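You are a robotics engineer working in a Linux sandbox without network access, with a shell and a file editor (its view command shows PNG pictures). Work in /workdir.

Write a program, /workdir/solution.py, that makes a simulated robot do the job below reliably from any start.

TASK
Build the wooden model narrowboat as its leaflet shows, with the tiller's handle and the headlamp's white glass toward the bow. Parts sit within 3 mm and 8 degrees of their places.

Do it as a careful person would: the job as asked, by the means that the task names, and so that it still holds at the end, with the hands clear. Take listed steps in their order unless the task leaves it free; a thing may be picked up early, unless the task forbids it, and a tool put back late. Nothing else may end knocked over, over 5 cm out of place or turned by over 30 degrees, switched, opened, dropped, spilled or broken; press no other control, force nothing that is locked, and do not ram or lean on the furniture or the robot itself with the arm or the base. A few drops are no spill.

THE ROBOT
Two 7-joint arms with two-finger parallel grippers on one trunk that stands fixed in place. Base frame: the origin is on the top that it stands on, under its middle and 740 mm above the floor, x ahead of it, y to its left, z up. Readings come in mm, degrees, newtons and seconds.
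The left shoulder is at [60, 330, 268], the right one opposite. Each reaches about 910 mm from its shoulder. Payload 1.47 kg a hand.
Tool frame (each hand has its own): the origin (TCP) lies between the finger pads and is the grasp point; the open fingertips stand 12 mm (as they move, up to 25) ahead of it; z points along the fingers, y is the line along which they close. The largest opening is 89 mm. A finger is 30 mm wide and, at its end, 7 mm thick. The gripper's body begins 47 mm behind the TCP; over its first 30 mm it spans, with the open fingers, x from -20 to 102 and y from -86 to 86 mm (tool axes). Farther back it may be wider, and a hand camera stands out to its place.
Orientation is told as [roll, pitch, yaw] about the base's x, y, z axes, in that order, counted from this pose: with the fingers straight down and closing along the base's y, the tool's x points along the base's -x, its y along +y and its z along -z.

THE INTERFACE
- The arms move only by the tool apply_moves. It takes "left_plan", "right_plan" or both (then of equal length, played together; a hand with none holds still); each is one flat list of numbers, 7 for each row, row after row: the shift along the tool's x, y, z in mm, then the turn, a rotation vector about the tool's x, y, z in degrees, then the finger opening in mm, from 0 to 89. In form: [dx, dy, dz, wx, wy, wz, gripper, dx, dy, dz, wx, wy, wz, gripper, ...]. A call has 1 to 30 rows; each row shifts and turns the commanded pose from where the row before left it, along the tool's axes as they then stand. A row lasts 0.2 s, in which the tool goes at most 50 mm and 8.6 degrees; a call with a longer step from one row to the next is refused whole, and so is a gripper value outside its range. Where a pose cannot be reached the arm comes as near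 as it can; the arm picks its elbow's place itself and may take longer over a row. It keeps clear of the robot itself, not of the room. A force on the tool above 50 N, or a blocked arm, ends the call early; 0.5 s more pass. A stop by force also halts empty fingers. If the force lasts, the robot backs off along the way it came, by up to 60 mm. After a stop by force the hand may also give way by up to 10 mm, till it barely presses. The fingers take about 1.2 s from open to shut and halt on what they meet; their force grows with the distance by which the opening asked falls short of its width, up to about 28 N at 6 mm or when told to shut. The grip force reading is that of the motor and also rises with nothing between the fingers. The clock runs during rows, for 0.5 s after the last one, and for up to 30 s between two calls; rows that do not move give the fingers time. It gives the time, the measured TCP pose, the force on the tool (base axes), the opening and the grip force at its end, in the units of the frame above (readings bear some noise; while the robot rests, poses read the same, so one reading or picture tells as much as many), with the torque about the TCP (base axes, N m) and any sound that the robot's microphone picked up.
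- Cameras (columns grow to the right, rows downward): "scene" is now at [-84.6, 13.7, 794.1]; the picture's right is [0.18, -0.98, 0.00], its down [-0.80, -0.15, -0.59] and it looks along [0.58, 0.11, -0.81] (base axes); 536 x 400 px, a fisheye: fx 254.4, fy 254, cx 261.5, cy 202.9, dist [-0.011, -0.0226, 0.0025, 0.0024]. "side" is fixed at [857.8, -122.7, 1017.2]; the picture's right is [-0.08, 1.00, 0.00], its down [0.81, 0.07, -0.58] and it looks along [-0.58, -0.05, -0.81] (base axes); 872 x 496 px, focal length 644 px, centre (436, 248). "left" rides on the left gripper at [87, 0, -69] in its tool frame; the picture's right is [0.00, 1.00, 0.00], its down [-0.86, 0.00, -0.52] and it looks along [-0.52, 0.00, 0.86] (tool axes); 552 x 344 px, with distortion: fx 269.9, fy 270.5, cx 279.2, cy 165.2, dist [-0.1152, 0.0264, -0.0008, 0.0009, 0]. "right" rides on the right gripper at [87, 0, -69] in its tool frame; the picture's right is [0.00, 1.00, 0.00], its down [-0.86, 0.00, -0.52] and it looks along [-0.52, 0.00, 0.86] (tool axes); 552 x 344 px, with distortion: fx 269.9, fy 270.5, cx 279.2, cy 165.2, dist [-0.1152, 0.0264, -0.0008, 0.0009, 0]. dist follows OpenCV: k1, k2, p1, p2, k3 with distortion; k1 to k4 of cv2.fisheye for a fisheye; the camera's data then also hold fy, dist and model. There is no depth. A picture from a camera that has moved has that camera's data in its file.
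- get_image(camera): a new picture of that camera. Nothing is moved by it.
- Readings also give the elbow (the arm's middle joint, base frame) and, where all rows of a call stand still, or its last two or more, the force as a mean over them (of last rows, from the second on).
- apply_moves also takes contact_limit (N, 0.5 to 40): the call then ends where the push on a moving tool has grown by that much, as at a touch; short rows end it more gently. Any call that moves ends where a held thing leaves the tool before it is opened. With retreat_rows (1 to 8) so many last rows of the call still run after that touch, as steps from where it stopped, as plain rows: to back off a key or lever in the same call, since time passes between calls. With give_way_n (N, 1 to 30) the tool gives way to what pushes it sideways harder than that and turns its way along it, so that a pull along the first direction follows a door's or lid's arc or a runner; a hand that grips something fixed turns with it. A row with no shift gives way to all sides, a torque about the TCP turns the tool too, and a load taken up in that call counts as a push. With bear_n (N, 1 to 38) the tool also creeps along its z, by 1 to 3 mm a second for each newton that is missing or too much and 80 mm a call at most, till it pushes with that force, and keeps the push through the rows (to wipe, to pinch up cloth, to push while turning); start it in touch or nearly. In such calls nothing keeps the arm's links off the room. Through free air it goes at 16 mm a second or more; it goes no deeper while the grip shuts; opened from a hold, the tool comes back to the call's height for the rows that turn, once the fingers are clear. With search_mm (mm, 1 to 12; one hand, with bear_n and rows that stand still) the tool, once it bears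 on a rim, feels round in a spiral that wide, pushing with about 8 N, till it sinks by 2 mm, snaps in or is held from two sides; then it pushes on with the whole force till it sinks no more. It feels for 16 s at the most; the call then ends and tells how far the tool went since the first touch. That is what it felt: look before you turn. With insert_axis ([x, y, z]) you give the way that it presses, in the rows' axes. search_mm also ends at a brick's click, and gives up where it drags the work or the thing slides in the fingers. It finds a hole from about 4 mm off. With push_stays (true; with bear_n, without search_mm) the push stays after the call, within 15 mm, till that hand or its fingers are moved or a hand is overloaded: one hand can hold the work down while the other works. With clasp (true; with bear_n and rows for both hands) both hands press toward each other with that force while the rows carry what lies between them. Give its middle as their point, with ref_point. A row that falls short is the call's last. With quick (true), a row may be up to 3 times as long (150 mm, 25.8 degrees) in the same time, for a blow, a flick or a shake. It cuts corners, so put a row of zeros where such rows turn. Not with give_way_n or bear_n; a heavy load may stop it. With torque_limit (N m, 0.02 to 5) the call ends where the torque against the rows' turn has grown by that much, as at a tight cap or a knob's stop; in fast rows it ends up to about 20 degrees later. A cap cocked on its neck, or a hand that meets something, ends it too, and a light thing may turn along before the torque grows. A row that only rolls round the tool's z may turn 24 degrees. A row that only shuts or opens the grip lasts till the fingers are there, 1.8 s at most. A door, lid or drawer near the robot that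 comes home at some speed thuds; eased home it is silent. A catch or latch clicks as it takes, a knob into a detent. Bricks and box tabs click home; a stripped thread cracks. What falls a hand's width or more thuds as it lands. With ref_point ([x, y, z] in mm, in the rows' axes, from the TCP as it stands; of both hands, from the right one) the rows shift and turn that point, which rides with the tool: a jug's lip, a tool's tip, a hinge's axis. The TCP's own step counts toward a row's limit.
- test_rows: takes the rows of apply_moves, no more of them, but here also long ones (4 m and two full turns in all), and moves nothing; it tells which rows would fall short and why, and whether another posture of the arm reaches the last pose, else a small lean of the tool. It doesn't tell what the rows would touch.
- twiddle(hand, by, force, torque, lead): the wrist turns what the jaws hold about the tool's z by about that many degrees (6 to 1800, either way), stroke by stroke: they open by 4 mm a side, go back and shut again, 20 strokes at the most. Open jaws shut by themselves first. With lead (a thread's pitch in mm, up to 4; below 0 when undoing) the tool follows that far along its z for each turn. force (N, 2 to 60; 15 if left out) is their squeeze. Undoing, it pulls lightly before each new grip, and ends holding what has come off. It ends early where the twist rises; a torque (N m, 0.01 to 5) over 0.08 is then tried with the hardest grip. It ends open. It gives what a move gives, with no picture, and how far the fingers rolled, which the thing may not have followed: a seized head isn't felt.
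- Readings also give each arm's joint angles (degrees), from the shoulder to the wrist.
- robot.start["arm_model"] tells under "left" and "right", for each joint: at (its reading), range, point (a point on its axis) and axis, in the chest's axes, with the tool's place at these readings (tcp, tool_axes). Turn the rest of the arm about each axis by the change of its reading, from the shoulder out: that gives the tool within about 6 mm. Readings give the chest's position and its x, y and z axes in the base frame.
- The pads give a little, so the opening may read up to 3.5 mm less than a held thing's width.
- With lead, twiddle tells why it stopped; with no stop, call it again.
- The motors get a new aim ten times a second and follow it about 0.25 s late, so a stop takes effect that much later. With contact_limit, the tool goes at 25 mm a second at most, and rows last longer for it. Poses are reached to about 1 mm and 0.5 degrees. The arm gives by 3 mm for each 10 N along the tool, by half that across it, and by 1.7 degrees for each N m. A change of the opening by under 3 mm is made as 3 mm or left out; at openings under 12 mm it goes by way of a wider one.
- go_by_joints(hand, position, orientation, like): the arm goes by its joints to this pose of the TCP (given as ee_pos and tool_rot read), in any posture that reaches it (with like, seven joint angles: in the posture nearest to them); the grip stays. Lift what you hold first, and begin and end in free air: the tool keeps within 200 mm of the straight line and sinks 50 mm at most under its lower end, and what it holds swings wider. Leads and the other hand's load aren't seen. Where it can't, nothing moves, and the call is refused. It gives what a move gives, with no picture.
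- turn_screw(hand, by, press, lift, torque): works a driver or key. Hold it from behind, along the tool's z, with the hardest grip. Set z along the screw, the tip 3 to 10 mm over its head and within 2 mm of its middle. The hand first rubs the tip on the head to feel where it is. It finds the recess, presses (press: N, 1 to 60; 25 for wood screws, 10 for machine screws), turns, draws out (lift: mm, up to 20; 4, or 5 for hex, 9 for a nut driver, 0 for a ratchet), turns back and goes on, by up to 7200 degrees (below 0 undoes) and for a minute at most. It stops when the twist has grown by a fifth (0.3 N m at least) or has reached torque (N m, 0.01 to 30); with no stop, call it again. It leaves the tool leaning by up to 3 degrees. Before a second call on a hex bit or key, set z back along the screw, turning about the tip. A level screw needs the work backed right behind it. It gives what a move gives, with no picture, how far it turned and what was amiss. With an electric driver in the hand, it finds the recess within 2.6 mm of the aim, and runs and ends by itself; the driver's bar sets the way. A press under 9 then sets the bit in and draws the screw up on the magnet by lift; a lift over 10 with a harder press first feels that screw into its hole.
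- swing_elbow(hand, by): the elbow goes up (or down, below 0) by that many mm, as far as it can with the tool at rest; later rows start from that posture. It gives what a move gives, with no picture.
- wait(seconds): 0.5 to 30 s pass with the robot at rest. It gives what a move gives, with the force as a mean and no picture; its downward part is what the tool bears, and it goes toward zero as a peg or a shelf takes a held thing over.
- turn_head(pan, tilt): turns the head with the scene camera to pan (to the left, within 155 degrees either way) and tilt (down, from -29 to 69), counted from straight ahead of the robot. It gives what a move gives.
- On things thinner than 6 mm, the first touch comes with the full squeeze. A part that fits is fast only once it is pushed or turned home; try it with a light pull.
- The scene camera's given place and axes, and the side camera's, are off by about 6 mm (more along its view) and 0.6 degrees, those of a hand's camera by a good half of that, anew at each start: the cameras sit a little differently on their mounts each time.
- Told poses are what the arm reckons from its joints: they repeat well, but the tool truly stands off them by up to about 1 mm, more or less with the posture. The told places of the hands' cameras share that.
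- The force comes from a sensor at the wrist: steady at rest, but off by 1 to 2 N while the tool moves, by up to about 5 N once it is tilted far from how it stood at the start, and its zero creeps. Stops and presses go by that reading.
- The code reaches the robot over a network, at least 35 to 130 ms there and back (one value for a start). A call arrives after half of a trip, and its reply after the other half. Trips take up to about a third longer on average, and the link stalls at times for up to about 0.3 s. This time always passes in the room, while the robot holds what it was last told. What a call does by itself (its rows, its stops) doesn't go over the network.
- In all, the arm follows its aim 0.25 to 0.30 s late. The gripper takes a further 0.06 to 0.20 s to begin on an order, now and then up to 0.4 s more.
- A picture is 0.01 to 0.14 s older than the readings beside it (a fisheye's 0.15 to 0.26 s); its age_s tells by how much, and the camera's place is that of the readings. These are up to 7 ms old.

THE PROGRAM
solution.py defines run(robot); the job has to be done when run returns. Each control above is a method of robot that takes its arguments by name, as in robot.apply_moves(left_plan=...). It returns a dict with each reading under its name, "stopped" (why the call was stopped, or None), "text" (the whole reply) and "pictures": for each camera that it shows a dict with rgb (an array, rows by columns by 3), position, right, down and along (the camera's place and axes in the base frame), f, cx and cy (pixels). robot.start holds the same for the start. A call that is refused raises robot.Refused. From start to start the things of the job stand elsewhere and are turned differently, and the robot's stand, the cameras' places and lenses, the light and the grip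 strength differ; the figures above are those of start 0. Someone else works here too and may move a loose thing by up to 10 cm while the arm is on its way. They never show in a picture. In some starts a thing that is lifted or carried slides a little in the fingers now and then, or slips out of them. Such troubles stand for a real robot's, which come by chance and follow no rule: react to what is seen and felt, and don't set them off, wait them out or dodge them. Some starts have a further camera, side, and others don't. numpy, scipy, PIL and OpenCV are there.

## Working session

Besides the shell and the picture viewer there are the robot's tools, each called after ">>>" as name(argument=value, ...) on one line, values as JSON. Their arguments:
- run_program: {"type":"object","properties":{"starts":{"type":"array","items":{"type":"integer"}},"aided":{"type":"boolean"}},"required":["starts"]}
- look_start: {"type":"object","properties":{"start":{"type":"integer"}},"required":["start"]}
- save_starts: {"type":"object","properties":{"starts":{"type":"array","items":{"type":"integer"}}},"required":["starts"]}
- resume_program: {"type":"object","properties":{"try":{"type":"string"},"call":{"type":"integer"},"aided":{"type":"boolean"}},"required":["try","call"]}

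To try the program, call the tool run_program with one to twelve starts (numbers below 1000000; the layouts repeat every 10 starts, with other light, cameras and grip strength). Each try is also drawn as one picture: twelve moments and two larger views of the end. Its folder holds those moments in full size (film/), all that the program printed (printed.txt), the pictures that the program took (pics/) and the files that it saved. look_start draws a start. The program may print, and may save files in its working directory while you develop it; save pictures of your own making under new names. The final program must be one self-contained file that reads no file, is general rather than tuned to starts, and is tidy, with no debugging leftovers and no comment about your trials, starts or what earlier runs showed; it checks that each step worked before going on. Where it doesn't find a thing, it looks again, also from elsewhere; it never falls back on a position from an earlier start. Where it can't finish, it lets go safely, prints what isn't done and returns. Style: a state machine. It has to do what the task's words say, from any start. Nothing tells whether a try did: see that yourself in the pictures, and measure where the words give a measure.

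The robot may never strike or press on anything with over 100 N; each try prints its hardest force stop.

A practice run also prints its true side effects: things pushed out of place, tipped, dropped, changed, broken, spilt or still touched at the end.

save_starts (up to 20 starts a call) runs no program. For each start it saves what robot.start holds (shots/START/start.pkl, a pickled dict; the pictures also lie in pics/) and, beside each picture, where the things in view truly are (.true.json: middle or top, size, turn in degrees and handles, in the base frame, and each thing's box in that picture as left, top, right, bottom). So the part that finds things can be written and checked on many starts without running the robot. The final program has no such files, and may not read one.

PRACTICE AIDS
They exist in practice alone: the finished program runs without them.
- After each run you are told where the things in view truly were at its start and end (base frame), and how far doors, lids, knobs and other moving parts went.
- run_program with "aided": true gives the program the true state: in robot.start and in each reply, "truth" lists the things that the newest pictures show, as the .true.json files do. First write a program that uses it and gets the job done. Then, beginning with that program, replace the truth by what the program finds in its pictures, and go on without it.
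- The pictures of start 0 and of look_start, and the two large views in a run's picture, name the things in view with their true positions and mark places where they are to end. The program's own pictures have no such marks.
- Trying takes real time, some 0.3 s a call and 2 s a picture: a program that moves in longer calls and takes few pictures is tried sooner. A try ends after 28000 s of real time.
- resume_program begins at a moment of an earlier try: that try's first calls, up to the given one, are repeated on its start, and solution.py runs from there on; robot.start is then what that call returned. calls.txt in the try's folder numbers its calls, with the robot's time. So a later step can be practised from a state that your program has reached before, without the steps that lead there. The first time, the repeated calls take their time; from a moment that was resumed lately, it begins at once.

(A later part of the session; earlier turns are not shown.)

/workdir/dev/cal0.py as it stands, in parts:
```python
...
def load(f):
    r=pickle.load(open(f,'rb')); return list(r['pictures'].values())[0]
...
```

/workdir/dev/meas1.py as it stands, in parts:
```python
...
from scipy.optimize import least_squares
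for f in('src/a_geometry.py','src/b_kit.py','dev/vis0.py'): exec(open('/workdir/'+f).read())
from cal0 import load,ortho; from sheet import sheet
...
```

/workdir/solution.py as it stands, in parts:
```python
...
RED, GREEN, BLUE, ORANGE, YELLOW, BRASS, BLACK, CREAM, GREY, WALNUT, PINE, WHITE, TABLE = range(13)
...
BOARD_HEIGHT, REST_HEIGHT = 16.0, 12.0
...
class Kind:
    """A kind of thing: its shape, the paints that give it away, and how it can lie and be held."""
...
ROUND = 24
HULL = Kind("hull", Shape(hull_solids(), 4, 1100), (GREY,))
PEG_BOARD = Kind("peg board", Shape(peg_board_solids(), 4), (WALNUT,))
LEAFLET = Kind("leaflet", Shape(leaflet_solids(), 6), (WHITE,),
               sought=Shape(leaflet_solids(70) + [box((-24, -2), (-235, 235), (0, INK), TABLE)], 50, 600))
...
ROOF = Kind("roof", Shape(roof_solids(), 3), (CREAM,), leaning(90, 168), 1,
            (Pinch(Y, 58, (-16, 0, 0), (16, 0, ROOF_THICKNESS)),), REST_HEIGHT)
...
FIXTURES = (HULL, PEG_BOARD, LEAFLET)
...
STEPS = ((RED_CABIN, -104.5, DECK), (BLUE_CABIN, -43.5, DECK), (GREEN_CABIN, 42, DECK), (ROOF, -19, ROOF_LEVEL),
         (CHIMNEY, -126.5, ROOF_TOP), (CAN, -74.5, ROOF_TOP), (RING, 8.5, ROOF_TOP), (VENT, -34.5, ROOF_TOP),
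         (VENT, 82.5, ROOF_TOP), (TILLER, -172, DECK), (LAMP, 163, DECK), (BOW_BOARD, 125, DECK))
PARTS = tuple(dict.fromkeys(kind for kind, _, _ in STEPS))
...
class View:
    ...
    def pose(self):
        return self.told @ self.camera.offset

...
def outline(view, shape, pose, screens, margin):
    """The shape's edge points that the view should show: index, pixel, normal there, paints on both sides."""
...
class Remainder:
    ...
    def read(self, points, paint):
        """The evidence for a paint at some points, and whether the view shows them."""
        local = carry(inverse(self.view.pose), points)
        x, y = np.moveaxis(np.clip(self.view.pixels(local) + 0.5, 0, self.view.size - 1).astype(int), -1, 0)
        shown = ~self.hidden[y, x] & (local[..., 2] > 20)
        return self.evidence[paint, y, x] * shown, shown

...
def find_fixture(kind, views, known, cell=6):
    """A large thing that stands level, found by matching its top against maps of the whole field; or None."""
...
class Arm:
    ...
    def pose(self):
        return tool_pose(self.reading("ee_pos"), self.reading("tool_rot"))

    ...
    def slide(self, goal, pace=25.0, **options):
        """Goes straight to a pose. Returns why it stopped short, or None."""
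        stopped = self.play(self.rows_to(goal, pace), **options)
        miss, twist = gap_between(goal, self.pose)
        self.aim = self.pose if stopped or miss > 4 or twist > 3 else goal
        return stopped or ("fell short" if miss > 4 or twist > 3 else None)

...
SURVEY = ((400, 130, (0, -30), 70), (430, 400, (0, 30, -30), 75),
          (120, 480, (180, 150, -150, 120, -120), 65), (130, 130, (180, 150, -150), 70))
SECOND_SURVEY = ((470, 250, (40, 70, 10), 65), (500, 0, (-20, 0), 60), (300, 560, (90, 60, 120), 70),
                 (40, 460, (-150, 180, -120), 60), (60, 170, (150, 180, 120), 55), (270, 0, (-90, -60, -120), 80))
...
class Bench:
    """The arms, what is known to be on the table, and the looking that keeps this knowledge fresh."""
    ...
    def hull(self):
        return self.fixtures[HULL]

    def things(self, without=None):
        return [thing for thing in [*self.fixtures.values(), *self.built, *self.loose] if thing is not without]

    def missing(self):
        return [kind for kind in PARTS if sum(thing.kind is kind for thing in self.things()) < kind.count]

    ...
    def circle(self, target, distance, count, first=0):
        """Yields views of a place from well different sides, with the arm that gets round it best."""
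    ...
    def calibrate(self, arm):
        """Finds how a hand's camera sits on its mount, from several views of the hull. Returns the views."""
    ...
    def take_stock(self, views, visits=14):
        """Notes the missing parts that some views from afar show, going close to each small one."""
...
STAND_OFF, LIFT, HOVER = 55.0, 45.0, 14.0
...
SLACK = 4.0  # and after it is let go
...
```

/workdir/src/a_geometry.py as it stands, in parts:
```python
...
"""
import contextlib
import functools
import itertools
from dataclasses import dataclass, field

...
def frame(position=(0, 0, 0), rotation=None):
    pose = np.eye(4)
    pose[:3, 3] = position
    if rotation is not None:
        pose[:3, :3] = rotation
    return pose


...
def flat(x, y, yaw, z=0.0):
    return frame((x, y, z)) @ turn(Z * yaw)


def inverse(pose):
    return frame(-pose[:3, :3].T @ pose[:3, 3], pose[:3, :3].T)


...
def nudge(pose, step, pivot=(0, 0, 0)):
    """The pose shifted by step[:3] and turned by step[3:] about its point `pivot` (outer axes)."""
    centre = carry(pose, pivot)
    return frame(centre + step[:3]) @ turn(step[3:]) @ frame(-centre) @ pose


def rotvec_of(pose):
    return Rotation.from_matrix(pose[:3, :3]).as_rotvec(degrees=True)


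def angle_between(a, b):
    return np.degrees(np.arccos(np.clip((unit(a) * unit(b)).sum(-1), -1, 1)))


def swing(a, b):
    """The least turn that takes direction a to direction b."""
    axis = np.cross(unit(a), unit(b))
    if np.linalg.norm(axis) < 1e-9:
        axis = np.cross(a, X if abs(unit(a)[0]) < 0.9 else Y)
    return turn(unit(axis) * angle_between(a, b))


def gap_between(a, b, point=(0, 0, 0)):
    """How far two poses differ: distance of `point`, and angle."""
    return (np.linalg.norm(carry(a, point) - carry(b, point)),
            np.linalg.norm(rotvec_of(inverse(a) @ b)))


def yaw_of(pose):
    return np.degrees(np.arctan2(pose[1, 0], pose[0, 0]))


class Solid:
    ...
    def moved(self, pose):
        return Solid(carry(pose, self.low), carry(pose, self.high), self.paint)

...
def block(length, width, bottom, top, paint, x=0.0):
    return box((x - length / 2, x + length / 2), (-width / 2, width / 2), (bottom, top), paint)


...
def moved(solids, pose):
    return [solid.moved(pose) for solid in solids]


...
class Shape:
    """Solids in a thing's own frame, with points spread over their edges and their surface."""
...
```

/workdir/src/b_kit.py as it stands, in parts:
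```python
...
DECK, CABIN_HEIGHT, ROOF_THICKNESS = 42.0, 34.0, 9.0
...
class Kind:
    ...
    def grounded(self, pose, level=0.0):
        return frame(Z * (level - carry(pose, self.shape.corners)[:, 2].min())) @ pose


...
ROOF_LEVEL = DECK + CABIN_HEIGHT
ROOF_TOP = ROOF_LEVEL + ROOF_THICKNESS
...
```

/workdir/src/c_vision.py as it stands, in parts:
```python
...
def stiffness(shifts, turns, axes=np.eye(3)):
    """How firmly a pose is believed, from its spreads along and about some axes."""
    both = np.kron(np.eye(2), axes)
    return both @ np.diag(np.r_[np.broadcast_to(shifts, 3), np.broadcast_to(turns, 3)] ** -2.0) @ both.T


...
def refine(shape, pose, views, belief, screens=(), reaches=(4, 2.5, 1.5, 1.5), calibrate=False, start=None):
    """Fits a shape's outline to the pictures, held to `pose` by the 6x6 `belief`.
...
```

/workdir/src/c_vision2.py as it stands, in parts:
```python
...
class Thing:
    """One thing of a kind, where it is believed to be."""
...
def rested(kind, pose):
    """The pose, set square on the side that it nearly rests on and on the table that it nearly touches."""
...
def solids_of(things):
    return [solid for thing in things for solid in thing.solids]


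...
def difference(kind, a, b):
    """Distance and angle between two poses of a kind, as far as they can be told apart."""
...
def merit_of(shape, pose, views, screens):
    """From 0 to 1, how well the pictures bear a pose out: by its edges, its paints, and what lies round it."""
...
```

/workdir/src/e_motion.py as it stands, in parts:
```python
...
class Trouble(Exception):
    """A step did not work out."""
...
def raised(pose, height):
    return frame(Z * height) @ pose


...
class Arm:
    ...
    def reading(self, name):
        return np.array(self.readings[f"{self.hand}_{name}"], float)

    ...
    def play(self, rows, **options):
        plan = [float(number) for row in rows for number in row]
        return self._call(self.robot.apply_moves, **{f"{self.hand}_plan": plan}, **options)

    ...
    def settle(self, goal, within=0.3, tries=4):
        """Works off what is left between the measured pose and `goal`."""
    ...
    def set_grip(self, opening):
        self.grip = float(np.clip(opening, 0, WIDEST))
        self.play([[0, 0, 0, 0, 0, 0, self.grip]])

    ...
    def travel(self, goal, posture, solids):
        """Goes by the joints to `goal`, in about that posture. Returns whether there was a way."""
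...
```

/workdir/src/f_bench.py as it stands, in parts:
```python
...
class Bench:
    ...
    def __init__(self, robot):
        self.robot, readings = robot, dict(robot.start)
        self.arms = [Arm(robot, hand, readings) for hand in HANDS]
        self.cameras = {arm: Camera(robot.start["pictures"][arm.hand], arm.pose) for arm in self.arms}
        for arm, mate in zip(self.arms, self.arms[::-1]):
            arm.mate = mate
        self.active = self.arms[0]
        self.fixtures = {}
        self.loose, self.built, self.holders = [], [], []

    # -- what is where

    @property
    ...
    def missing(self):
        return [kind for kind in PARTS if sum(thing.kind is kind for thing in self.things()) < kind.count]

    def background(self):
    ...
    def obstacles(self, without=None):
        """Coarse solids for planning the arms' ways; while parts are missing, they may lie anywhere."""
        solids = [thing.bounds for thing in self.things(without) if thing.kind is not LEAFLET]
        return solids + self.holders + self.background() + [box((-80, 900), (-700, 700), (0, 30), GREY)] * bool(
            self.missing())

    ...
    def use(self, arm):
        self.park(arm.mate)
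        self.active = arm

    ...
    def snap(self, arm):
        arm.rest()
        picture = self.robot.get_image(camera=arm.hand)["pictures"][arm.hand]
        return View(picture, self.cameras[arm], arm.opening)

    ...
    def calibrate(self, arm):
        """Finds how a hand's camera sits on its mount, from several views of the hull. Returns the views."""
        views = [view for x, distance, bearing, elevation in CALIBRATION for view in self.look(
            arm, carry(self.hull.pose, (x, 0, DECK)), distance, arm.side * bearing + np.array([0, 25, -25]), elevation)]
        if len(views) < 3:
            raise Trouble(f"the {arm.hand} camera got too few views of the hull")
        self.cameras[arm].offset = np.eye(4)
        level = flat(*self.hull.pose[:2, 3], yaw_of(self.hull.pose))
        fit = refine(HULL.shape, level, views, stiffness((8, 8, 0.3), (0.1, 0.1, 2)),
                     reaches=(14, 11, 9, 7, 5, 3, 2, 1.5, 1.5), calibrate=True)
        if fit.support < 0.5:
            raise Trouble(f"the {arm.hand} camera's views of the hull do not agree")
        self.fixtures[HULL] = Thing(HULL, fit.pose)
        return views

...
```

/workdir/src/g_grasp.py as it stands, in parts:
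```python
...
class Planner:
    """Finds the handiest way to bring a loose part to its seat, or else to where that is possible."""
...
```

View /workdir/start0/pics/000_side.png

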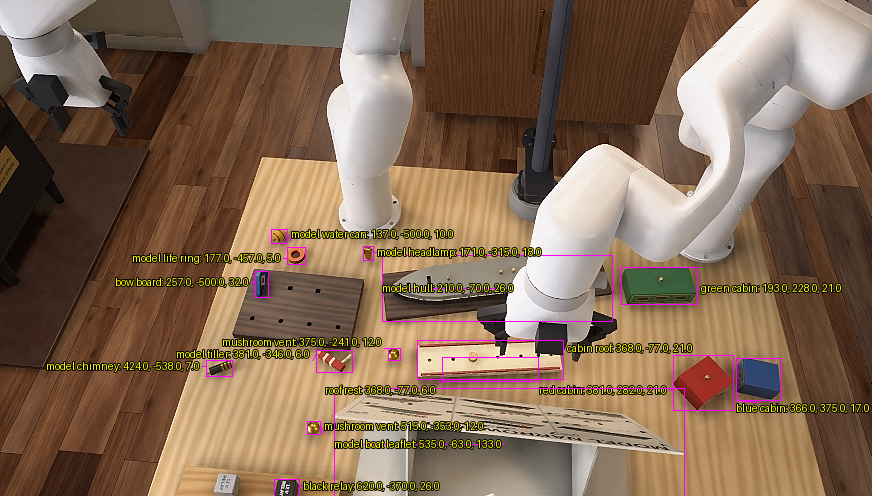

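```bash
cd /workdir && cat > build.py <<'EOF'
"""build.py final | dev [extra files]: LOG(/SHOW( lines are dev-only."""
import sys,glob,re
text=''.join(open(f).read() for f in sorted(glob.glob('/workdir/src/*.py')))
if sys.argv[1]=='final':
    text=''.join(l for l in text.splitlines(True) if not re.match(r'\s*(LOG|SHOW)\(',l))
else:
    text+=open('/workdir/dev/hook.py').read()+''.join(open(f).read() for f in sys.argv[2:])
compile(text,'solution.py','exec'); open('/workdir/solution.py','w').write(text); print(len(text.splitlines()),'lines')
EOF
cat > dev/hook.py <<'EOF'

import pickle,time,traceback,os
_T0=time.time(); _N=[0,0]; _J=[None]
def _f(x):
    if isinstance(x,np.ndarray) and x.shape==(4,4): return f"<{' '.join(f'{v:.2f}' for v in x[:3,3])} | {' '.join(f'{v:.2f}' for v in rotvec_of(x))}>"
    if isinstance(x,np.ndarray): return '['+' '.join(f'{v:.2f}' for v in x.ravel())+']'
    if isinstance(x,(float,np.floating)): return f'{x:.2f}'
    if isinstance(x,(list,tuple)): return '('+' '.join(map(_f,x))+')'
    if isinstance(x,Thing): return f'{x.kind.name}@{_f(x.centre.round(1))}t{angle_between(x.pose[:3,2],Z):.0f}m{x.merit:.2f}'
    if isinstance(x,Kind): return x.name
    return str(x)
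def LOG(*a):
    with open('log.txt','a') as f: print(f'{time.time()-_T0:5.0f} c{_N[0]}',*map(_f,a),file=f)
def SHOW(tag,v,items,screens=()):
    s=3; im=cv2.resize(np.clip(v.colours,0,255).astype('u1')[:,:,::-1],None,fx=s,fy=s,interpolation=cv2.INTER_CUBIC)
    for k,(sh,T) in enumerate(items):
        scr=list(screens)+[q for s2,T2 in items[:k] for q in moved(s2.solids,T2)]
        for u in outline(v,sh,T,scr,2)[1]: cv2.circle(im,tuple((((u+.5)*s-.5)*8).astype(int)),7,((0,255,0),(255,0,255),(255,255,0))[k%3],-1,cv2.LINE_AA,3)
    _N[1]+=1; cv2.imwrite(f'o{_N[1]:03d}_{tag}.jpg',im[::-1,::-1]); LOG('  shown',f'o{_N[1]:03d}')
class _Spy:
    def __init__(s,r): s.r=r; s.start=r.start; s.Refused=r.Refused
    def __getattr__(s,n):
        f=getattr(s.r,n)
        def g(**k):
            _N[0]+=1
            try: r=f(**k)
            except s.Refused as e: LOG('  REFUSED',n,str(e)[:300]); raise
            if r.get('stopped'): LOG('  stopped',n,r['stopped'])
            if 'search_mm' in k or 'bear_n' in k or 'heard' in r['text'] or 'sound' in r['text'].lower(): LOG('  text',' / '.join(l for l in r['text'].splitlines() if not l.startswith(('left_','right_','chest','head','time')))[:600])
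            return r
        return g
_KINDS={k.name:k for k in PARTS+FIXTURES}
class _P(pickle.Pickler):
    def persistent_id(s,o):
        if isinstance(o,_Spy): return ('robot',)
        if isinstance(o,Kind): return ('kind',o.name)
        if isinstance(o,State): return ('state',o.name)
        if isinstance(o,type) and o.__module__==Kind.__module__: return ('class',o.__name__)
def _load(path,robot):
    class U(pickle.Unpickler):
        def persistent_load(s,p): return robot if p[0]=='robot' else _KINDS[p[1]] if p[0]=='kind' else State[p[1]] if p[0]=='state' else globals()[p[1]]
    return U(open(path,'rb')).load()
RESUME=None
def _mark(job,state):
    LOG('==',state.name, job.kind.name if job.step is not None else '', 't=%.0f'%job.bench.active.readings['time'])
    if state.name in ('CHOOSE','ALIGN','INSERT'):
        v=job.views; job.views=[]; r=job.bench.active.readings; r.pop('pictures',None)
        _P(open(f'ck{_N[0]}.pkl','wb')).dump((job,state,_N[0])); job.views=v
_step0=Job.advance
def _step(self,state):
    _mark(self,state)
    if STOP(self,state): return State.DONE
    try: return _step0(self,state)
    except Exception: LOG(traceback.format_exc()); print(traceback.format_exc()[-700:]); return State.DONE
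Job.advance=_step
def STOP(job,state): return False
def run(robot):
    robot=_Spy(robot)
    if RESUME:
        job,state,_N[0]=_load(RESUME,robot); job.run(state)
    else: Job(robot).run()
EOF
cat > src/h_job.py <<'EOF'


# ---------------------------------------------------------------- the job

PEG_LENGTH = 9.0
ATTEMPTS = 7  # for each step


class State(enum.Enum):
    (SURVEY, CHOOSE, SEARCH, PLAN, APPROACH, GRASP, CARRY, ALIGN, INSERT, SET_DOWN, RELEASE, CHECK, RECOVER,
     REVIEW, FINISH, DONE) = range(16)


def same_spin(kind, pose, like):
    """The pose, with a round part's turn about its own axis taken from another pose."""
    if kind.folds != ROUND:
        return pose
    return frame(pose[:3, 3], (swing(like[:3, 2], pose[:3, 2]) @ like)[:3, :3])


class Job:
    """The state machine. Each state is a method that returns the next state."""

    def __init__(self, robot):
        self.robot, self.bench = robot, Bench(robot)
        self.step = self.thing = self.plan = None
        self.grasp = None  # the held part's pose in the tool frame
        self.seat = None  # where the held part is going
        self.lost_at = None
        self.views, self.barred = [], []
        self.seated, self.attempts, self.searches = {}, collections.Counter(), 0

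    @property
    def kind(self):
        return STEPS[self.step][0]

    @property
    def arm(self):
        return self.bench.active

    def run(self, state=State.SURVEY):
        while state is not State.DONE:
            state = self.advance(state)

    def advance(self, state):
        try:
            return getattr(self, state.name.lower())()
        except (Trouble, self.robot.Refused) as trouble:
            print(f"{state.name.lower()}: {trouble}")
            LOG("TROUBLE", trouble)
            return State.FINISH if state in (State.SURVEY, State.RECOVER, State.REVIEW) else State.RECOVER

    # -- finding

    def survey(self):
        bench, views = self.bench, []
        for arm in bench.arms:
            x, y, z = arm.pose[:3, 3]
            arm.slide(frame((min(x, 360), y, max(z, 330)), arm.pose[:3, :3]))
        for arm in bench.arms:
            views += bench.survey(arm, SURVEY)
            if HULL not in bench.fixtures:
                bench.fixtures[HULL] = find_fixture(HULL, views, [])
            bench.calibrate(arm)
            LOG("calibrated", arm.hand, bench.cameras[arm].offset, bench.hull.pose)
        for kind in (LEAFLET, PEG_BOARD):
            bench.fixtures[kind] = find_fixture(kind, views, bench.things())
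        bench.take_stock(views)
        for thing in bench.loose:
            if thing.kind is ROOF:
                bench.holders = moved([block(245, 64, 0, REST_HEIGHT, GREY)], flat(*thing.pose[:2, 3], yaw_of(thing.pose)))
        LOG("stock", bench.things(), "missing", bench.missing())
        return State.CHOOSE

    def choose(self):
        steps = [k for k in range(len(STEPS)) if k not in self.seated and self.attempts[k] < ATTEMPTS]
        if not steps:
            return State.REVIEW
        self.step = steps[0]
        if self.bench.missing() and self.searches < 3:
            return State.SEARCH
        self.attempts[self.step] += 1
        self.thing = next((thing for thing in self.bench.loose if thing.kind is self.kind), None)
        return State.PLAN if self.thing else State.CHOOSE

    def search(self):
        bench = self.bench
        if self.lost_at is not None:
            spot, self.lost_at = self.lost_at * [1, 1, 0], None
            bench.take_stock(list(bench.circle(spot, 320, 2)))
        else:
            self.searches += 1
            places = (SURVEY, SECOND_SURVEY)[self.searches % 2]
            bench.take_stock([view for arm in (self.arm, self.arm.mate) for view in bench.survey(arm, places)])
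        if not bench.missing():
            self.searches = 0
        LOG("stock", bench.loose, "missing", bench.missing())
        return State.CHOOSE

    # -- taking

    def seats(self):
        kind, x, z = STEPS[self.step]
        return [self.bench.hull.pose @ frame((x, 0, z)) @ spin for spin in kind.turns]

    def plan_(self):
        pass

    def plan(self):
        pass
EOF
python - <<'EOF'
import re
s=open('/workdir/src/a_geometry.py').read()
s=s.replace("import contextlib\nimport functools\n","import collections\nimport contextlib\nimport enum\nimport functools\n").replace("from dataclasses import dataclass, field","from dataclasses import dataclass")
open('/workdir/src/a_geometry.py','w').write(s)
EOF
tail -5 runs/012*/calls.txt; ls runs | tail -5; ls runs/012*
```

```text
211 352.1 s go_by_joints
212 353.6 s go_by_joints
213 353.7 s test_rows
214 355.9 s go_by_joints
215 356.0 s test_rows
009_start26
009_start28
010_start24
011_start24
012_start24
calls.txt
film
film.png
pics
printed.txt
probe.pkl
solution.py
```

```bash
cd /workdir && python - <<'EOF'
s=open('src/f_bench.py').read()
s=s.replace("""        self.loose, self.built, self.holders = [], [], []
""","""        self.loose, self.built, self.holders = [], [], []
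        self.seated = set()  # the steps that are done
        self.elsewhere = []  # the kinds of parts that are in a hand, or no longer sought
""")
s=s.replace("""        return [kind for kind in PARTS if sum(thing.kind is kind for thing in self.things()) < kind.count]
""","""        known = [thing.kind for thing in self.things()] + self.elsewhere
        return [kind for kind in PARTS if known.count(kind) < kind.count]

    def seat(self, step):
        _, x, z = STEPS[step]
        return self.hull.pose @ frame((x, 0, z))

    def place_boat(self, pose):
        self.fixtures[HULL] = Thing(HULL, pose)
        self.built = [Thing(STEPS[step][0], self.seat(step)) for step in sorted(self.seated)]
""")
s=s.replace("        self.fixtures[HULL] = Thing(HULL, fit.pose)\n","        self.place_boat(fit.pose)\n")
open('src/f_bench.py','w').write(s)
s=open('src/b_kit.py').read()
s+='''# For the height of each seat, what it is measured from, in the hull's frame.
GUIDES = {DECK: HULL.shape, **{level: Shape([solid for kind, x, z in STEPS[part] for solid in moved(
    kind.shape.solids, frame((x, 0, z)))], 2) for level, part in ((ROOF_LEVEL, slice(3)), (ROOF_TOP, slice(3, 4)))}}
'''
open('src/b_kit.py','w').write(s)
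EOF
cat > src/h_job.py <<'EOF'


# ---------------------------------------------------------------- the job

ATTEMPTS = 7  # for each step


class State(enum.Enum):
    (SURVEY, CHOOSE, SEARCH, PLAN, APPROACH, GRASP, CARRY, ALIGN, INSERT, SET_DOWN, RELEASE, CHECK, RECOVER,
     REVIEW, FINISH, DONE) = range(16)


def same_spin(kind, pose, like):
    """The pose, with a round part's turn about its own axis taken from another pose."""
    if kind.folds != ROUND:
        return pose
    return frame(pose[:3, 3], (swing(like[:3, 2], pose[:3, 2]) @ like)[:3, :3])


def squared(held, pinch):
    """A part's pose in the tool frame once the pads have shut on it."""
    middle, axis = np.add(pinch.least, pinch.most) / 2, held[:3, :3] @ pinch.axis
    return nudge(held, np.r_[-Y * carry(held, middle), rotvec_of(swing(axis, Y * np.sign(axis[1])))], middle)


class Job:
    """The state machine. Each state is a method that returns the next state."""

    def __init__(self, robot):
        self.robot, self.bench = robot, Bench(robot)
        self.step = self.thing = self.course = None
        self.held = None  # the held part's pose in the tool frame
        self.lost_at = None
        self.views, self.barred = [], []
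        self.attempts, self.searches = collections.Counter(), 0

    @property
    def kind(self):
        return STEPS[self.step][0]

    @property
    def arm(self):
        return self.bench.active

    def run(self, state=State.SURVEY):
        while state is not State.DONE:
            state = self.advance(state)

    def advance(self, state):
        try:
            return getattr(self, state.name.lower())()
        except (Trouble, self.robot.Refused) as trouble:
            print(f"{state.name.lower()}: {trouble}")
            LOG("TROUBLE", trouble)
            return State.FINISH if state in (State.SURVEY, State.RECOVER, State.REVIEW) else State.RECOVER

    # -- finding

    def survey(self):
        bench, views = self.bench, []
        for arm in bench.arms:
            x, y, z = arm.pose[:3, 3]
            arm.slide(frame((min(x, 360), y, max(z, 330)), arm.pose[:3, :3]))
        for arm in bench.arms:
            views += bench.survey(arm, SURVEY)
            if HULL not in bench.fixtures:
                bench.fixtures[HULL] = find_fixture(HULL, views, [])
            bench.calibrate(arm)
            LOG("calibrated", arm.hand, bench.cameras[arm].offset, bench.hull.pose)
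        for kind in (LEAFLET, PEG_BOARD):
            bench.fixtures[kind] = find_fixture(kind, views, bench.things())
        bench.take_stock(views)
        for thing in bench.loose:
            if thing.kind is ROOF:
                bench.holders = moved([block(245, 64, 0, REST_HEIGHT, GREY)], flat(*thing.pose[:2, 3], yaw_of(thing.pose)))
        LOG("stock", bench.things(), "missing", bench.missing())
        return State.CHOOSE

    def choose(self):
        steps = [k for k in range(len(STEPS)) if k not in self.bench.seated and self.attempts[k] < ATTEMPTS]
        if not steps:
            return State.REVIEW
        self.step = steps[0]
        if self.bench.missing() and self.searches < 3:
            return State.SEARCH
        self.attempts[self.step] += 1
        self.thing = next((thing for thing in self.bench.loose if thing.kind is self.kind), None)
        return State.PLAN if self.thing else State.CHOOSE

    def search(self):
        bench = self.bench
        if self.lost_at is not None:
            spot, self.lost_at = self.lost_at * [1, 1, 0], None
            bench.take_stock(list(bench.circle(spot, 320, 2)))
        else:
            self.searches += 1
            places = (SURVEY, SECOND_SURVEY)[self.searches % 2]
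            bench.take_stock([view for arm in (self.arm, self.arm.mate) for view in bench.survey(arm, places)])
        if not bench.missing():
            self.searches = 0
        LOG("stock", bench.loose, "missing", bench.missing())
        return State.CHOOSE

    def forget(self):
        """Takes the part as lost, near where it was last known."""
        self.bench.loose = [thing for thing in self.bench.loose if thing is not self.thing]
        self.lost_at = self.thing.centre

    def note(self, pose):
        """Takes the part as lying loose in that pose."""
        self.bench.loose = [thing for thing in self.bench.loose if thing is not self.thing]
        self.thing = Thing(self.kind, pose)
        self.bench.loose.append(self.thing)

    # -- taking

    def plan(self):
        seats = [self.bench.seat(self.step) @ spin for spin in self.kind.turns]
        self.course = Planner(self.bench, self.thing, seats, self.barred).plan()
        if self.course is None:
            LOG("no plan")
            self.forget()
            return State.CHOOSE
        LOG("plan", self.course.arm.hand, self.course.cost, "seated" if self.course.seated else "detour", self.course.pinch.width, self.course.take.pose @ self.course.hold, self.course.leave.pose @ self.course.hold)
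        return State.APPROACH

    def approach(self):
        take, arm = self.course.take, self.course.arm
        self.bench.use(arm)
        arm.set_grip(take.opening)
        tool = take.pose @ self.course.hold
        if arm.travel(frame(take.way * STAND_OFF) @ tool, take.posture, self.bench.obstacles()):
            return State.GRASP
        self.barred.append((arm, tool))
        return State.CHOOSE

    def sight(self, pose):
        """Takes a picture and returns the loose part's pose near the given one, or None if it is not there."""
        kind, screens = self.kind, solids_of(self.bench.things(self.thing))
        self.views.append(self.bench.snap(self.arm))
        belief = stiffness((4, 4, 0.6), (1.5, 1.5, 6) if kind.small else (0.4, 0.4, 3))
        fit = refine(kind.shape, self.course.take.pose, self.views, belief, screens,
                     (7, 4.5, 3, 2, 1.5, 1.5)[2 * (len(self.views) > 1):], start=pose)
        merit = merit_of(kind.shape, fit.pose, self.views[-1:], screens)
        LOG("sight", merit, fit.support, fit.points, fit.pose, difference(kind, fit.pose, pose))
        SHOW("sight", self.views[-1], [(kind.shape, fit.pose)], screens)
        return same_spin(kind, fit.pose, pose) if merit > 0.3 else None

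    def grasp(self):
        arm, course, take = self.arm, self.course, self.course.take
        self.views = []
        pose = self.sight(take.pose)
        if pose is None:
            self.forget()
            return State.CHOOSE
        apart, askew = difference(self.kind, pose, take.pose)
        if apart > 6 or askew > 12:
            self.note(pose)
            return State.CHOOSE
        tool = frame(carry(pose, course.hold[:3, 3]), (rested(self.kind, pose) @ course.hold)[:3, :3])
        arm.slide(frame(take.way * 35) @ tool)
        if arm.slide(tool, 5, contact_limit=5):
            LOG("touched", gap_between(arm.pose, tool))
            if gap_between(arm.pose, tool)[0] > 3.5:
                self.barred.append((arm, tool))
                raise Trouble(f"the fingers met something at the {self.kind.name}")
            arm.slide(frame(take.way) @ arm.pose)
        last = self.sight(pose)
        if last is None or difference(self.kind, last, pose)[0] > 3:
            raise Trouble(f"the {self.kind.name} is not between the fingers")
        arm.set_grip(0)
        LOG("shut", arm.opening, course.pinch.width, arm.reading("contact_force"))
        if not (arm.opening > 4 if course.pinch.rough else -4 < arm.opening - course.pinch.width < 2.5):
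            raise Trouble(f"the fingers did not shut squarely on the {self.kind.name}")
        self.held = inverse(self.views[-1].tool) @ last
        if not course.pinch.rough:
            self.held = squared(self.held, course.pinch)
        self.bench.loose.remove(self.thing)
        self.bench.elsewhere.append(self.kind)
        arm.load = carry(self.held, self.kind.shape.edge[::4])
        self.move(raised(arm.aim, LIFT), 10)
        return State.CARRY

    def move(self, goal, pace=25.0):
        stopped = self.arm.slide(goal, pace)
        if stopped:
            raise Trouble(f"a move with the {self.kind.name} ended early: {stopped}")

    # -- placing

    def carry(self):
        leave = self.course.leave
        if not self.arm.travel(raised(leave.pose @ self.course.hold, LIFT), leave.posture, self.bench.obstacles()):
            self.barred.append((self.arm, leave.pose @ self.course.hold))
            raise Trouble(f"there was no way to carry the {self.kind.name}")
        return State.ALIGN if self.course.seated else State.SET_DOWN

    def watch(self):
        """Takes a picture and fits how the part sits in the fingers."""
        view, shape = self.bench.snap(self.arm), self.kind.shape
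        believed = view.tool @ self.held
        belief = stiffness((1, 1, 0.5), (0.7, 2, 0.7), view.tool[:3, :3])
        fit = refine(shape, believed, [view], belief, (), (4, 2.5, 1.5, 1.5))
        held = same_spin(self.kind, inverse(view.tool) @ fit.pose, self.held)
        LOG("held", merit_of(shape, fit.pose, [view], ()), fit.support, fit.points, held @ inverse(self.held), carry(held, (0, 0, 0)) - carry(self.held, (0, 0, 0)), self.arm.opening)
        self.held = held
        view.fingers += moved(shape.solids, fit.pose)
        self.views.append(view)
        SHOW("held", types.SimpleNamespace(**{**vars(view), "pose": view.pose, "fingers": view.fingers[:10], "pixels": view.pixels, "inside": view.inside, "rays": view.rays}), [(shape, fit.pose)])

    def track_boat(self, reaches):
        """Fits the boat to the newest pictures, by the piece that carries the present step's seat."""
        bench, level = self.bench, STEPS[self.step][2]
        screens = solids_of(thing for thing in bench.built if thing.pose[2, 3] > level - 4)
        pose = bench.hull.pose
        fit = refine(GUIDES[level], flat(*pose[:2, 3], yaw_of(pose)), self.views,
                     stiffness((2.5, 2.5, 0.8), (0.25, 0.25, 0.7)), screens, reaches, start=pose)
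        LOG("boat", fit.support, fit.points, fit.pose, carry(fit.pose, (STEPS[self.step][1], 0, level)), np.sqrt(np.diag(np.linalg.inv(fit.firmness))))
        SHOW("boat", self.views[-1], [(GUIDES[level], fit.pose)], screens)
        if fit.support < 0.4:
            raise Trouble("the boat is not where it was")
        bench.place_boat(fit.pose)

    def seat(self):
        """The seat of the present step, turned the way that the part comes."""
        part = self.course.leave.pose if self.held is None else self.arm.pose @ self.held
        seats = [self.bench.seat(self.step) @ spin for spin in self.kind.turns]
        return same_spin(self.kind, min(seats, key=lambda seat: gap_between(seat, part)[1]), part)

    def home(self, height=0.0):
        """The tool's pose with the held part so high over its seat."""
        return raised(self.seat() @ inverse(self.held), height)

    def align(self):
        self.views = []
        if self.kind is ROOF:
            above = self.arm.aim
            for side in (-60, 60):
                self.move(above @ frame(Y * side))
                self.watch()
        else:
            self.watch()
        self.track_boat((7, 4.5, 3, 2, 1.5))
        self.move(self.home(HOVER + 12))
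        self.move(self.home(HOVER), 6)
        self.watch()
        if self.kind is not ROOF:
            self.track_boat((3, 2, 1.5, 1.5))
        return State.INSERT

    def offset(self):
        """Where the held part is from its seat, in the seat's axes."""
        return carry(inverse(self.bench.seat(self.step)) @ self.arm.pose @ self.held, (0, 0, 0))

    def insert(self):
        arm = self.arm
        self.move(self.home(11), 3)
        LOG("before settle", self.offset())
        arm.settle(self.home(11))
        LOG("after settle", self.offset(), gap_between(self.home(), arm.pose)[1])
        arm.slide(self.home(-3), 1.5, contact_limit=4)
        LOG("descended", self.offset(), arm.reading("contact_force"))
        down = (arm.pose[:3, :3].T @ -Z).tolist()
        still = [[0, 0, 0, 0, 0, 0, arm.grip]] * 3
        if self.offset()[2] > 2:
            arm.play(still, bear_n=10, search_mm=4, insert_axis=down)
            LOG("searched", self.offset(), arm.reading("contact_force"))
        else:
            arm.play(still, bear_n=10, insert_axis=down)
            LOG("pushed", self.offset(), arm.reading("contact_force"))
        arm.aim = arm.pose
        if self.offset()[2] > 2:
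            self.move(self.home(LIFT))
            self.attempts[self.step] += 1
            if self.attempts[self.step] >= ATTEMPTS:
                raise Trouble(f"the {self.kind.name} does not go in")
            return State.ALIGN
        return State.RELEASE

    def set_down(self):
        self.views = []
        self.watch()
        kind, target = self.kind, self.course.leave.pose
        part = self.arm.pose @ self.held
        tool = nudge(part, np.r_[0, 0, 0, rotvec_of(swing(part[:3, :3] @ target[2, :3], Z))], kind.shape.centre)
        tool = kind.grounded(tool) @ inverse(self.held)
        self.move(raised(tool, 8))
        self.arm.slide(raised(tool, -3), 2, contact_limit=3)
        return State.RELEASE

    def release(self):
        arm, leave = self.arm, self.course.leave
        self.let_go(leave.opening)
        self.move(frame(leave.way * STAND_OFF) @ arm.pose, 8)
        return State.CHECK

    def let_go(self, opening):
        pose = self.arm.pose @ self.held
        self.arm.set_grip(max(opening, self.arm.opening + 2 * SLACK))
        self.bench.elsewhere.remove(self.kind)
        self.held, self.arm.load = None, np.zeros((0, 3))
        self.note(pose)

    def check(self):
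        bench, kind = self.bench, self.kind
        self.views = [bench.snap(self.arm)]
        screens = solids_of(bench.things(self.thing))
        fit = refine(kind.shape, self.thing.pose, self.views, stiffness((1.5, 1.5, 1.5), 3), screens)
        merit = merit_of(kind.shape, fit.pose, self.views, screens)
        LOG("check", merit, fit.support, carry(inverse(bench.seat(self.step)), fit.pose[:3, 3]), difference(kind, fit.pose, bench.seat(self.step)))
        SHOW("check", self.views[-1], [(kind.shape, fit.pose)], screens)
        apart, askew = difference(kind, fit.pose, bench.seat(self.step))
        if merit < 0.3:
            self.forget()
        elif apart < 2.5 and askew < 6:
            bench.loose.remove(self.thing)
            bench.seated.add(self.step)
            bench.place_boat(bench.hull.pose)
            self.barred = []
        else:
            self.note(fit.pose)
        return State.CHOOSE

    # -- setbacks and the end

    def recover(self):
        arm = self.arm
        if self.held is not None:
            if arm.opening > 4:
                return State.FINISH
            self.let_go(40)
        arm.set_grip(max(arm.grip, self.course.take.opening))
        arm.slide(frame(-arm.pose[:3, 2] * 45) @ arm.pose, 10)
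        self.forget()
        return State.CHOOSE

    def review(self):
        return State.FINISH

    def finish(self):
        undone = [kind.name for step, (kind, _, _) in enumerate(STEPS) if step not in self.bench.seated]
        print("Not done: " + ", ".join(undone) if undone else "The narrowboat is built.")
        return State.DONE


def run(robot):
    Job(robot).run()
EOF
sed -i 's/^import pickle,time,traceback,os/import pickle,time,traceback,os,types/' dev/hook.py
cat > dev/s1.py <<'EOF'
def STOP(job,state): return state is State.RECOVER or state is State.CHOOSE and len(job.bench.seated)>=4
EOF
python build.py dev dev/s1.py
```

```text
2085 lines
```

>>> run_program(starts=[20])

```text
start 20: the program ran to its end; ended at 565 s after 319 calls; force stops 0; side effects: none; picture: runs/013_start20/film.png
truly, at the start (base frame, mm): model hull middle [210.0, -70.0, 26.0], turned -77.0 degrees; red cabin middle [381.0, 282.0, 21.0], turned 128.0 degrees; blue cabin middle [366.0, 375.0, 17.0], turned -8.0 degrees; green cabin middle [193.0, 228.0, 21.0], turned 97.0 degrees; cabin roof middle [368.0, -77.0, 21.0], turned -82.0 degrees; model chimney middle [424.0, -538.0, 7.0], turned 30.0 degrees; model water can middle [137.0, -500.0, 10.0], turned 63.0 degrees; mushroom vent middle [375.0, -241.0, 12.0], turned -156.0 degrees; mushroom vent middle [515.0, -353.0, 12.0], turned 147.0 degrees; model life ring middle [177.0, -457.0, 5.0], turned 163.0 degrees; model tiller middle [381.0, -346.0, 6.0], turned 152.0 degrees; bow board middle [257.0, -500.0, 32.0], turned -91.0 degrees; model headlamp middle [171.0, -315.0, 18.0], turned -96.0 degrees; model boat leaflet middle [535.0, -63.0, 133.0], turned -91.0 degrees; roof rest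 middle [368.0, -77.0, 6.0], turned -82.0 degrees
truly, at the end (base frame, mm): model hull middle [210.0, -70.0, 26.0], turned -77.0 degrees; red cabin middle [381.0, 282.0, 21.0], turned 128.0 degrees; blue cabin middle [366.0, 375.0, 17.0], turned -8.0 degrees; green cabin middle [193.0, 228.0, 21.0], turned 97.0 degrees; cabin roof middle [368.0, -77.0, 21.0], turned -82.0 degrees; model chimney middle [424.0, -538.0, 7.0], turned 30.0 degrees; model water can middle [137.0, -500.0, 10.0], turned 63.0 degrees; mushroom vent middle [375.0, -241.0, 12.0], turned -156.0 degrees; mushroom vent middle [515.0, -353.0, 12.0], turned 147.0 degrees; model life ring middle [177.0, -457.0, 5.0], turned 163.0 degrees; model tiller middle [381.0, -346.0, 6.0], turned 152.0 degrees; bow board middle [257.0, -500.0, 32.0], turned -91.0 degrees; model headlamp middle [171.0, -315.0, 18.0], turned -96.0 degrees; roof rest middle [368.0, -77.0, 6.0], turned -82.0 degrees; model boat leaflet middle [535.0, -63.0, 133.0], turned -91.0 degrees
.thing, seats, self.barred).plan()
                  ~~~~~~~^^^^^^^^^^^^^^^^^^^^^^^^^^^^^^^^^^^^^^^^^^^^
  File "solution.py", line 1574, in __init__
    self.solids, self.coarse = bench.surroundings(thing), bench.obstacles(thing)
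                               ~~~~~~~~~~~~~~~~~~^^^^^^^
  File "solution.py", line 1335, in surroundings
    return solids_of(self.things(without)) + self.holders + self.background() + TRUNK
           ~~~~~~~~~^^^^^^^^^^^^^^^^^^^^^^
  File "solution.py", line 648, in solids_of
    return [solid for thing in things for solid in thing.solids]
                                                   ^^^^^^^^^^^^
AttributeError: 'NoneType' object has no attribute 'solids'
```

```bash
cd /workdir && cut -c1-900 runs/013_start20/log.txt | head -30; ls runs/013_start20; ls runs/013_start20/pics | head -50 | tr '\n' ' '; tail -3 runs/013_start20/calls.txt
```

```text
    0 c0 == SURVEY  t=0
   28 c38 calibrated left <-2.33 2.34 -2.24 | -0.14 0.29 -0.01> <209.65 -70.04 -0.29 | 0.08 -0.13 -77.12>
   58 c83 calibrated right <1.63 2.83 1.32 | 0.17 -0.09 -0.02> <210.86 -69.98 0.01 | -0.03 -0.11 -77.19>
  188 c195 stock (hull@[210.80 -69.90 25.50]t0m0.00 leaflet@[514.90 -62.60 134.10]t0m0.80 red cabin@[380.90 282.20 20.50]t1m0.87 green cabin@[193.00 227.50 22.50]t1m0.86 blue cabin@[364.60 374.80 17.10]t0m0.83 roof@[368.70 -77.40 20.10]t0m0.80 vent@[375.50 -241.10 11.60]t2m0.93 water can@[137.80 -499.90 9.90]t88m0.74 life ring@[177.50 -457.30 4.70]t2m0.80 headlamp@[169.90 -316.00 18.80]t3m0.85 tiller@[381.70 -346.10 6.90]t90m0.75 vent@[515.90 -353.20 11.80]t6m0.91 chimney@[424.40 -537.90 7.50]t88m0.79) missing (bow board)
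  188 c195 == CHOOSE  t=364
  188 c195 == SEARCH red cabin t=364
  215 c236 stock (red cabin@[380.90 282.20 20.50]t1m0.87 green cabin@[193.00 227.50 22.50]t1m0.86 blue cabin@[364.60 374.80 17.10]t0m0.83 roof@[368.70 -77.40 20.10]t0m0.80 vent@[375.50 -241.10 11.60]t2m0.93 water can@[137.80 -499.90 9.90]t88m0.74 life ring@[177.50 -457.30 4.70]t2m0.80 headlamp@[169.90 -316.00 18.80]t3m0.85 tiller@[381.70 -346.10 6.90]t90m0.75 vent@[515.90 -353.20 11.80]t6m0.91 chimney@[424.40 -537.90 7.50]t88m0.79) missing (bow board)
  215 c236 == CHOOSE red cabin t=430
  215 c236 == SEARCH red cabin t=430
  247 c277 stock (red cabin@[380.90 282.20 20.50]t1m0.87 green cabin@[193.00 227.50 22.50]t1m0.86 blue cabin@[364.60 374.80 17.10]t0m0.83 roof@[368.70 -77.40 20.10]t0m0.80 vent@[375.50 -241.10 11.60]t2m0.93 water can@[137.80 -499.90 9.90]t88m0.74 life ring@[177.50 -457.30 4.70]t2m0.80 headlamp@[169.90 -316.00 18.80]t3m0.85 tiller@[381.70 -346.10 6.90]t90m0.75 vent@[515.90 -353.20 11.80]t6m0.91 chimney@[424.40 -537.90 7.50]t88m0.79) missing (bow board)
  247 c277 == CHOOSE red cabin t=502
  247 c277 == SEARCH red cabin t=502
  275 c319 stock (red cabin@[380.90 282.20 20.50]t1m0.87 green cabin@[193.00 227.50 22.50]t1m0.86 blue cabin@[364.60 374.80 17.10]t0m0.83 roof@[368.70 -77.40 20.10]t0m0.80 vent@[375.50 -241.10 11.60]t2m0.93 water can@[137.80 -499.90 9.90]t88m0.74 life ring@[177.50 -457.30 4.70]t2m0.80 headlamp@[169.90 -316.00 18.80]t3m0.85 tiller@[381.70 -346.10 6.90]t90m0.75 vent@[515.90 -353.20 11.80]t6m0.91 chimney@[424.40 -537.90 7.50]t88m0.79) missing (bow board)
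  275 c319 == CHOOSE red cabin t=565
  275 c319 == PLAN red cabin t=565
  275 c319 Traceback (most recent call last):
  File "solution.py", line 2076, in _step
    try: return _step0(self,state)
                ~~~~~~^^^^^^^^^^^^
  File "solution.py", line 1727, in advance
    return getattr(self, state.name.lower())()
           ~~~~~~~~~~~~~~~~~~~~~~~~~~~~~~~~~^^
  File "solution.py", line 1795, in plan
    self.course = Planner(self.bench, self.thing, seats, self.barred).plan()
                  ~~~~~~~^^^^^^^^^^^^^^^^^^^^^^^^^^^^^^^^^^^^^^^^^^^^
  File "solution.py", line 1574, in __init__
    self.solids, self.coarse = bench.surroundings(thing), bench.obstacles(thing)
                               ~~~~~~~~~~~~~~~~~~^^^^^^^
  File "solution.py", line 1335, in surroundings
    return solids_of(self.things(without)) + self.holders + self.background() + TRUNK
calls.txt
ck195.pkl
ck236.pkl
ck277.pkl
ck319.pkl
film
film.png
log.txt
pics
printed.txt
solution.py
000_left.json 000_left.png 000_right.json 000_right.png 000_scene.json 000_scene.png 000_side.json 000_side.png 012_left.json 012_left.png 019_left.json 019_left.png 025_left.json 025_left.png 029_left.json 029_left.png 034_left.json 034_left.png 039_left.json 039_left.png 043_left.json 043_left.png 047_left.json 047_left.png 067_right.json 067_right.png 074_right.json 074_right.png 080_right.json 080_right.png 085_right.json 085_right.png 090_right.json 090_right.png 095_right.json 095_right.png 099_right.json 099_right.png 102_right.json 102_right.png 106_right.json 106_right.png 112_right.json 112_right.png 117_right.json 117_right.png 122_right.json 122_right.png 125_right.json 125_right.png 317 564.1 s go_by_joints
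318 565.2 s wait
319 565.2 s get_image
```

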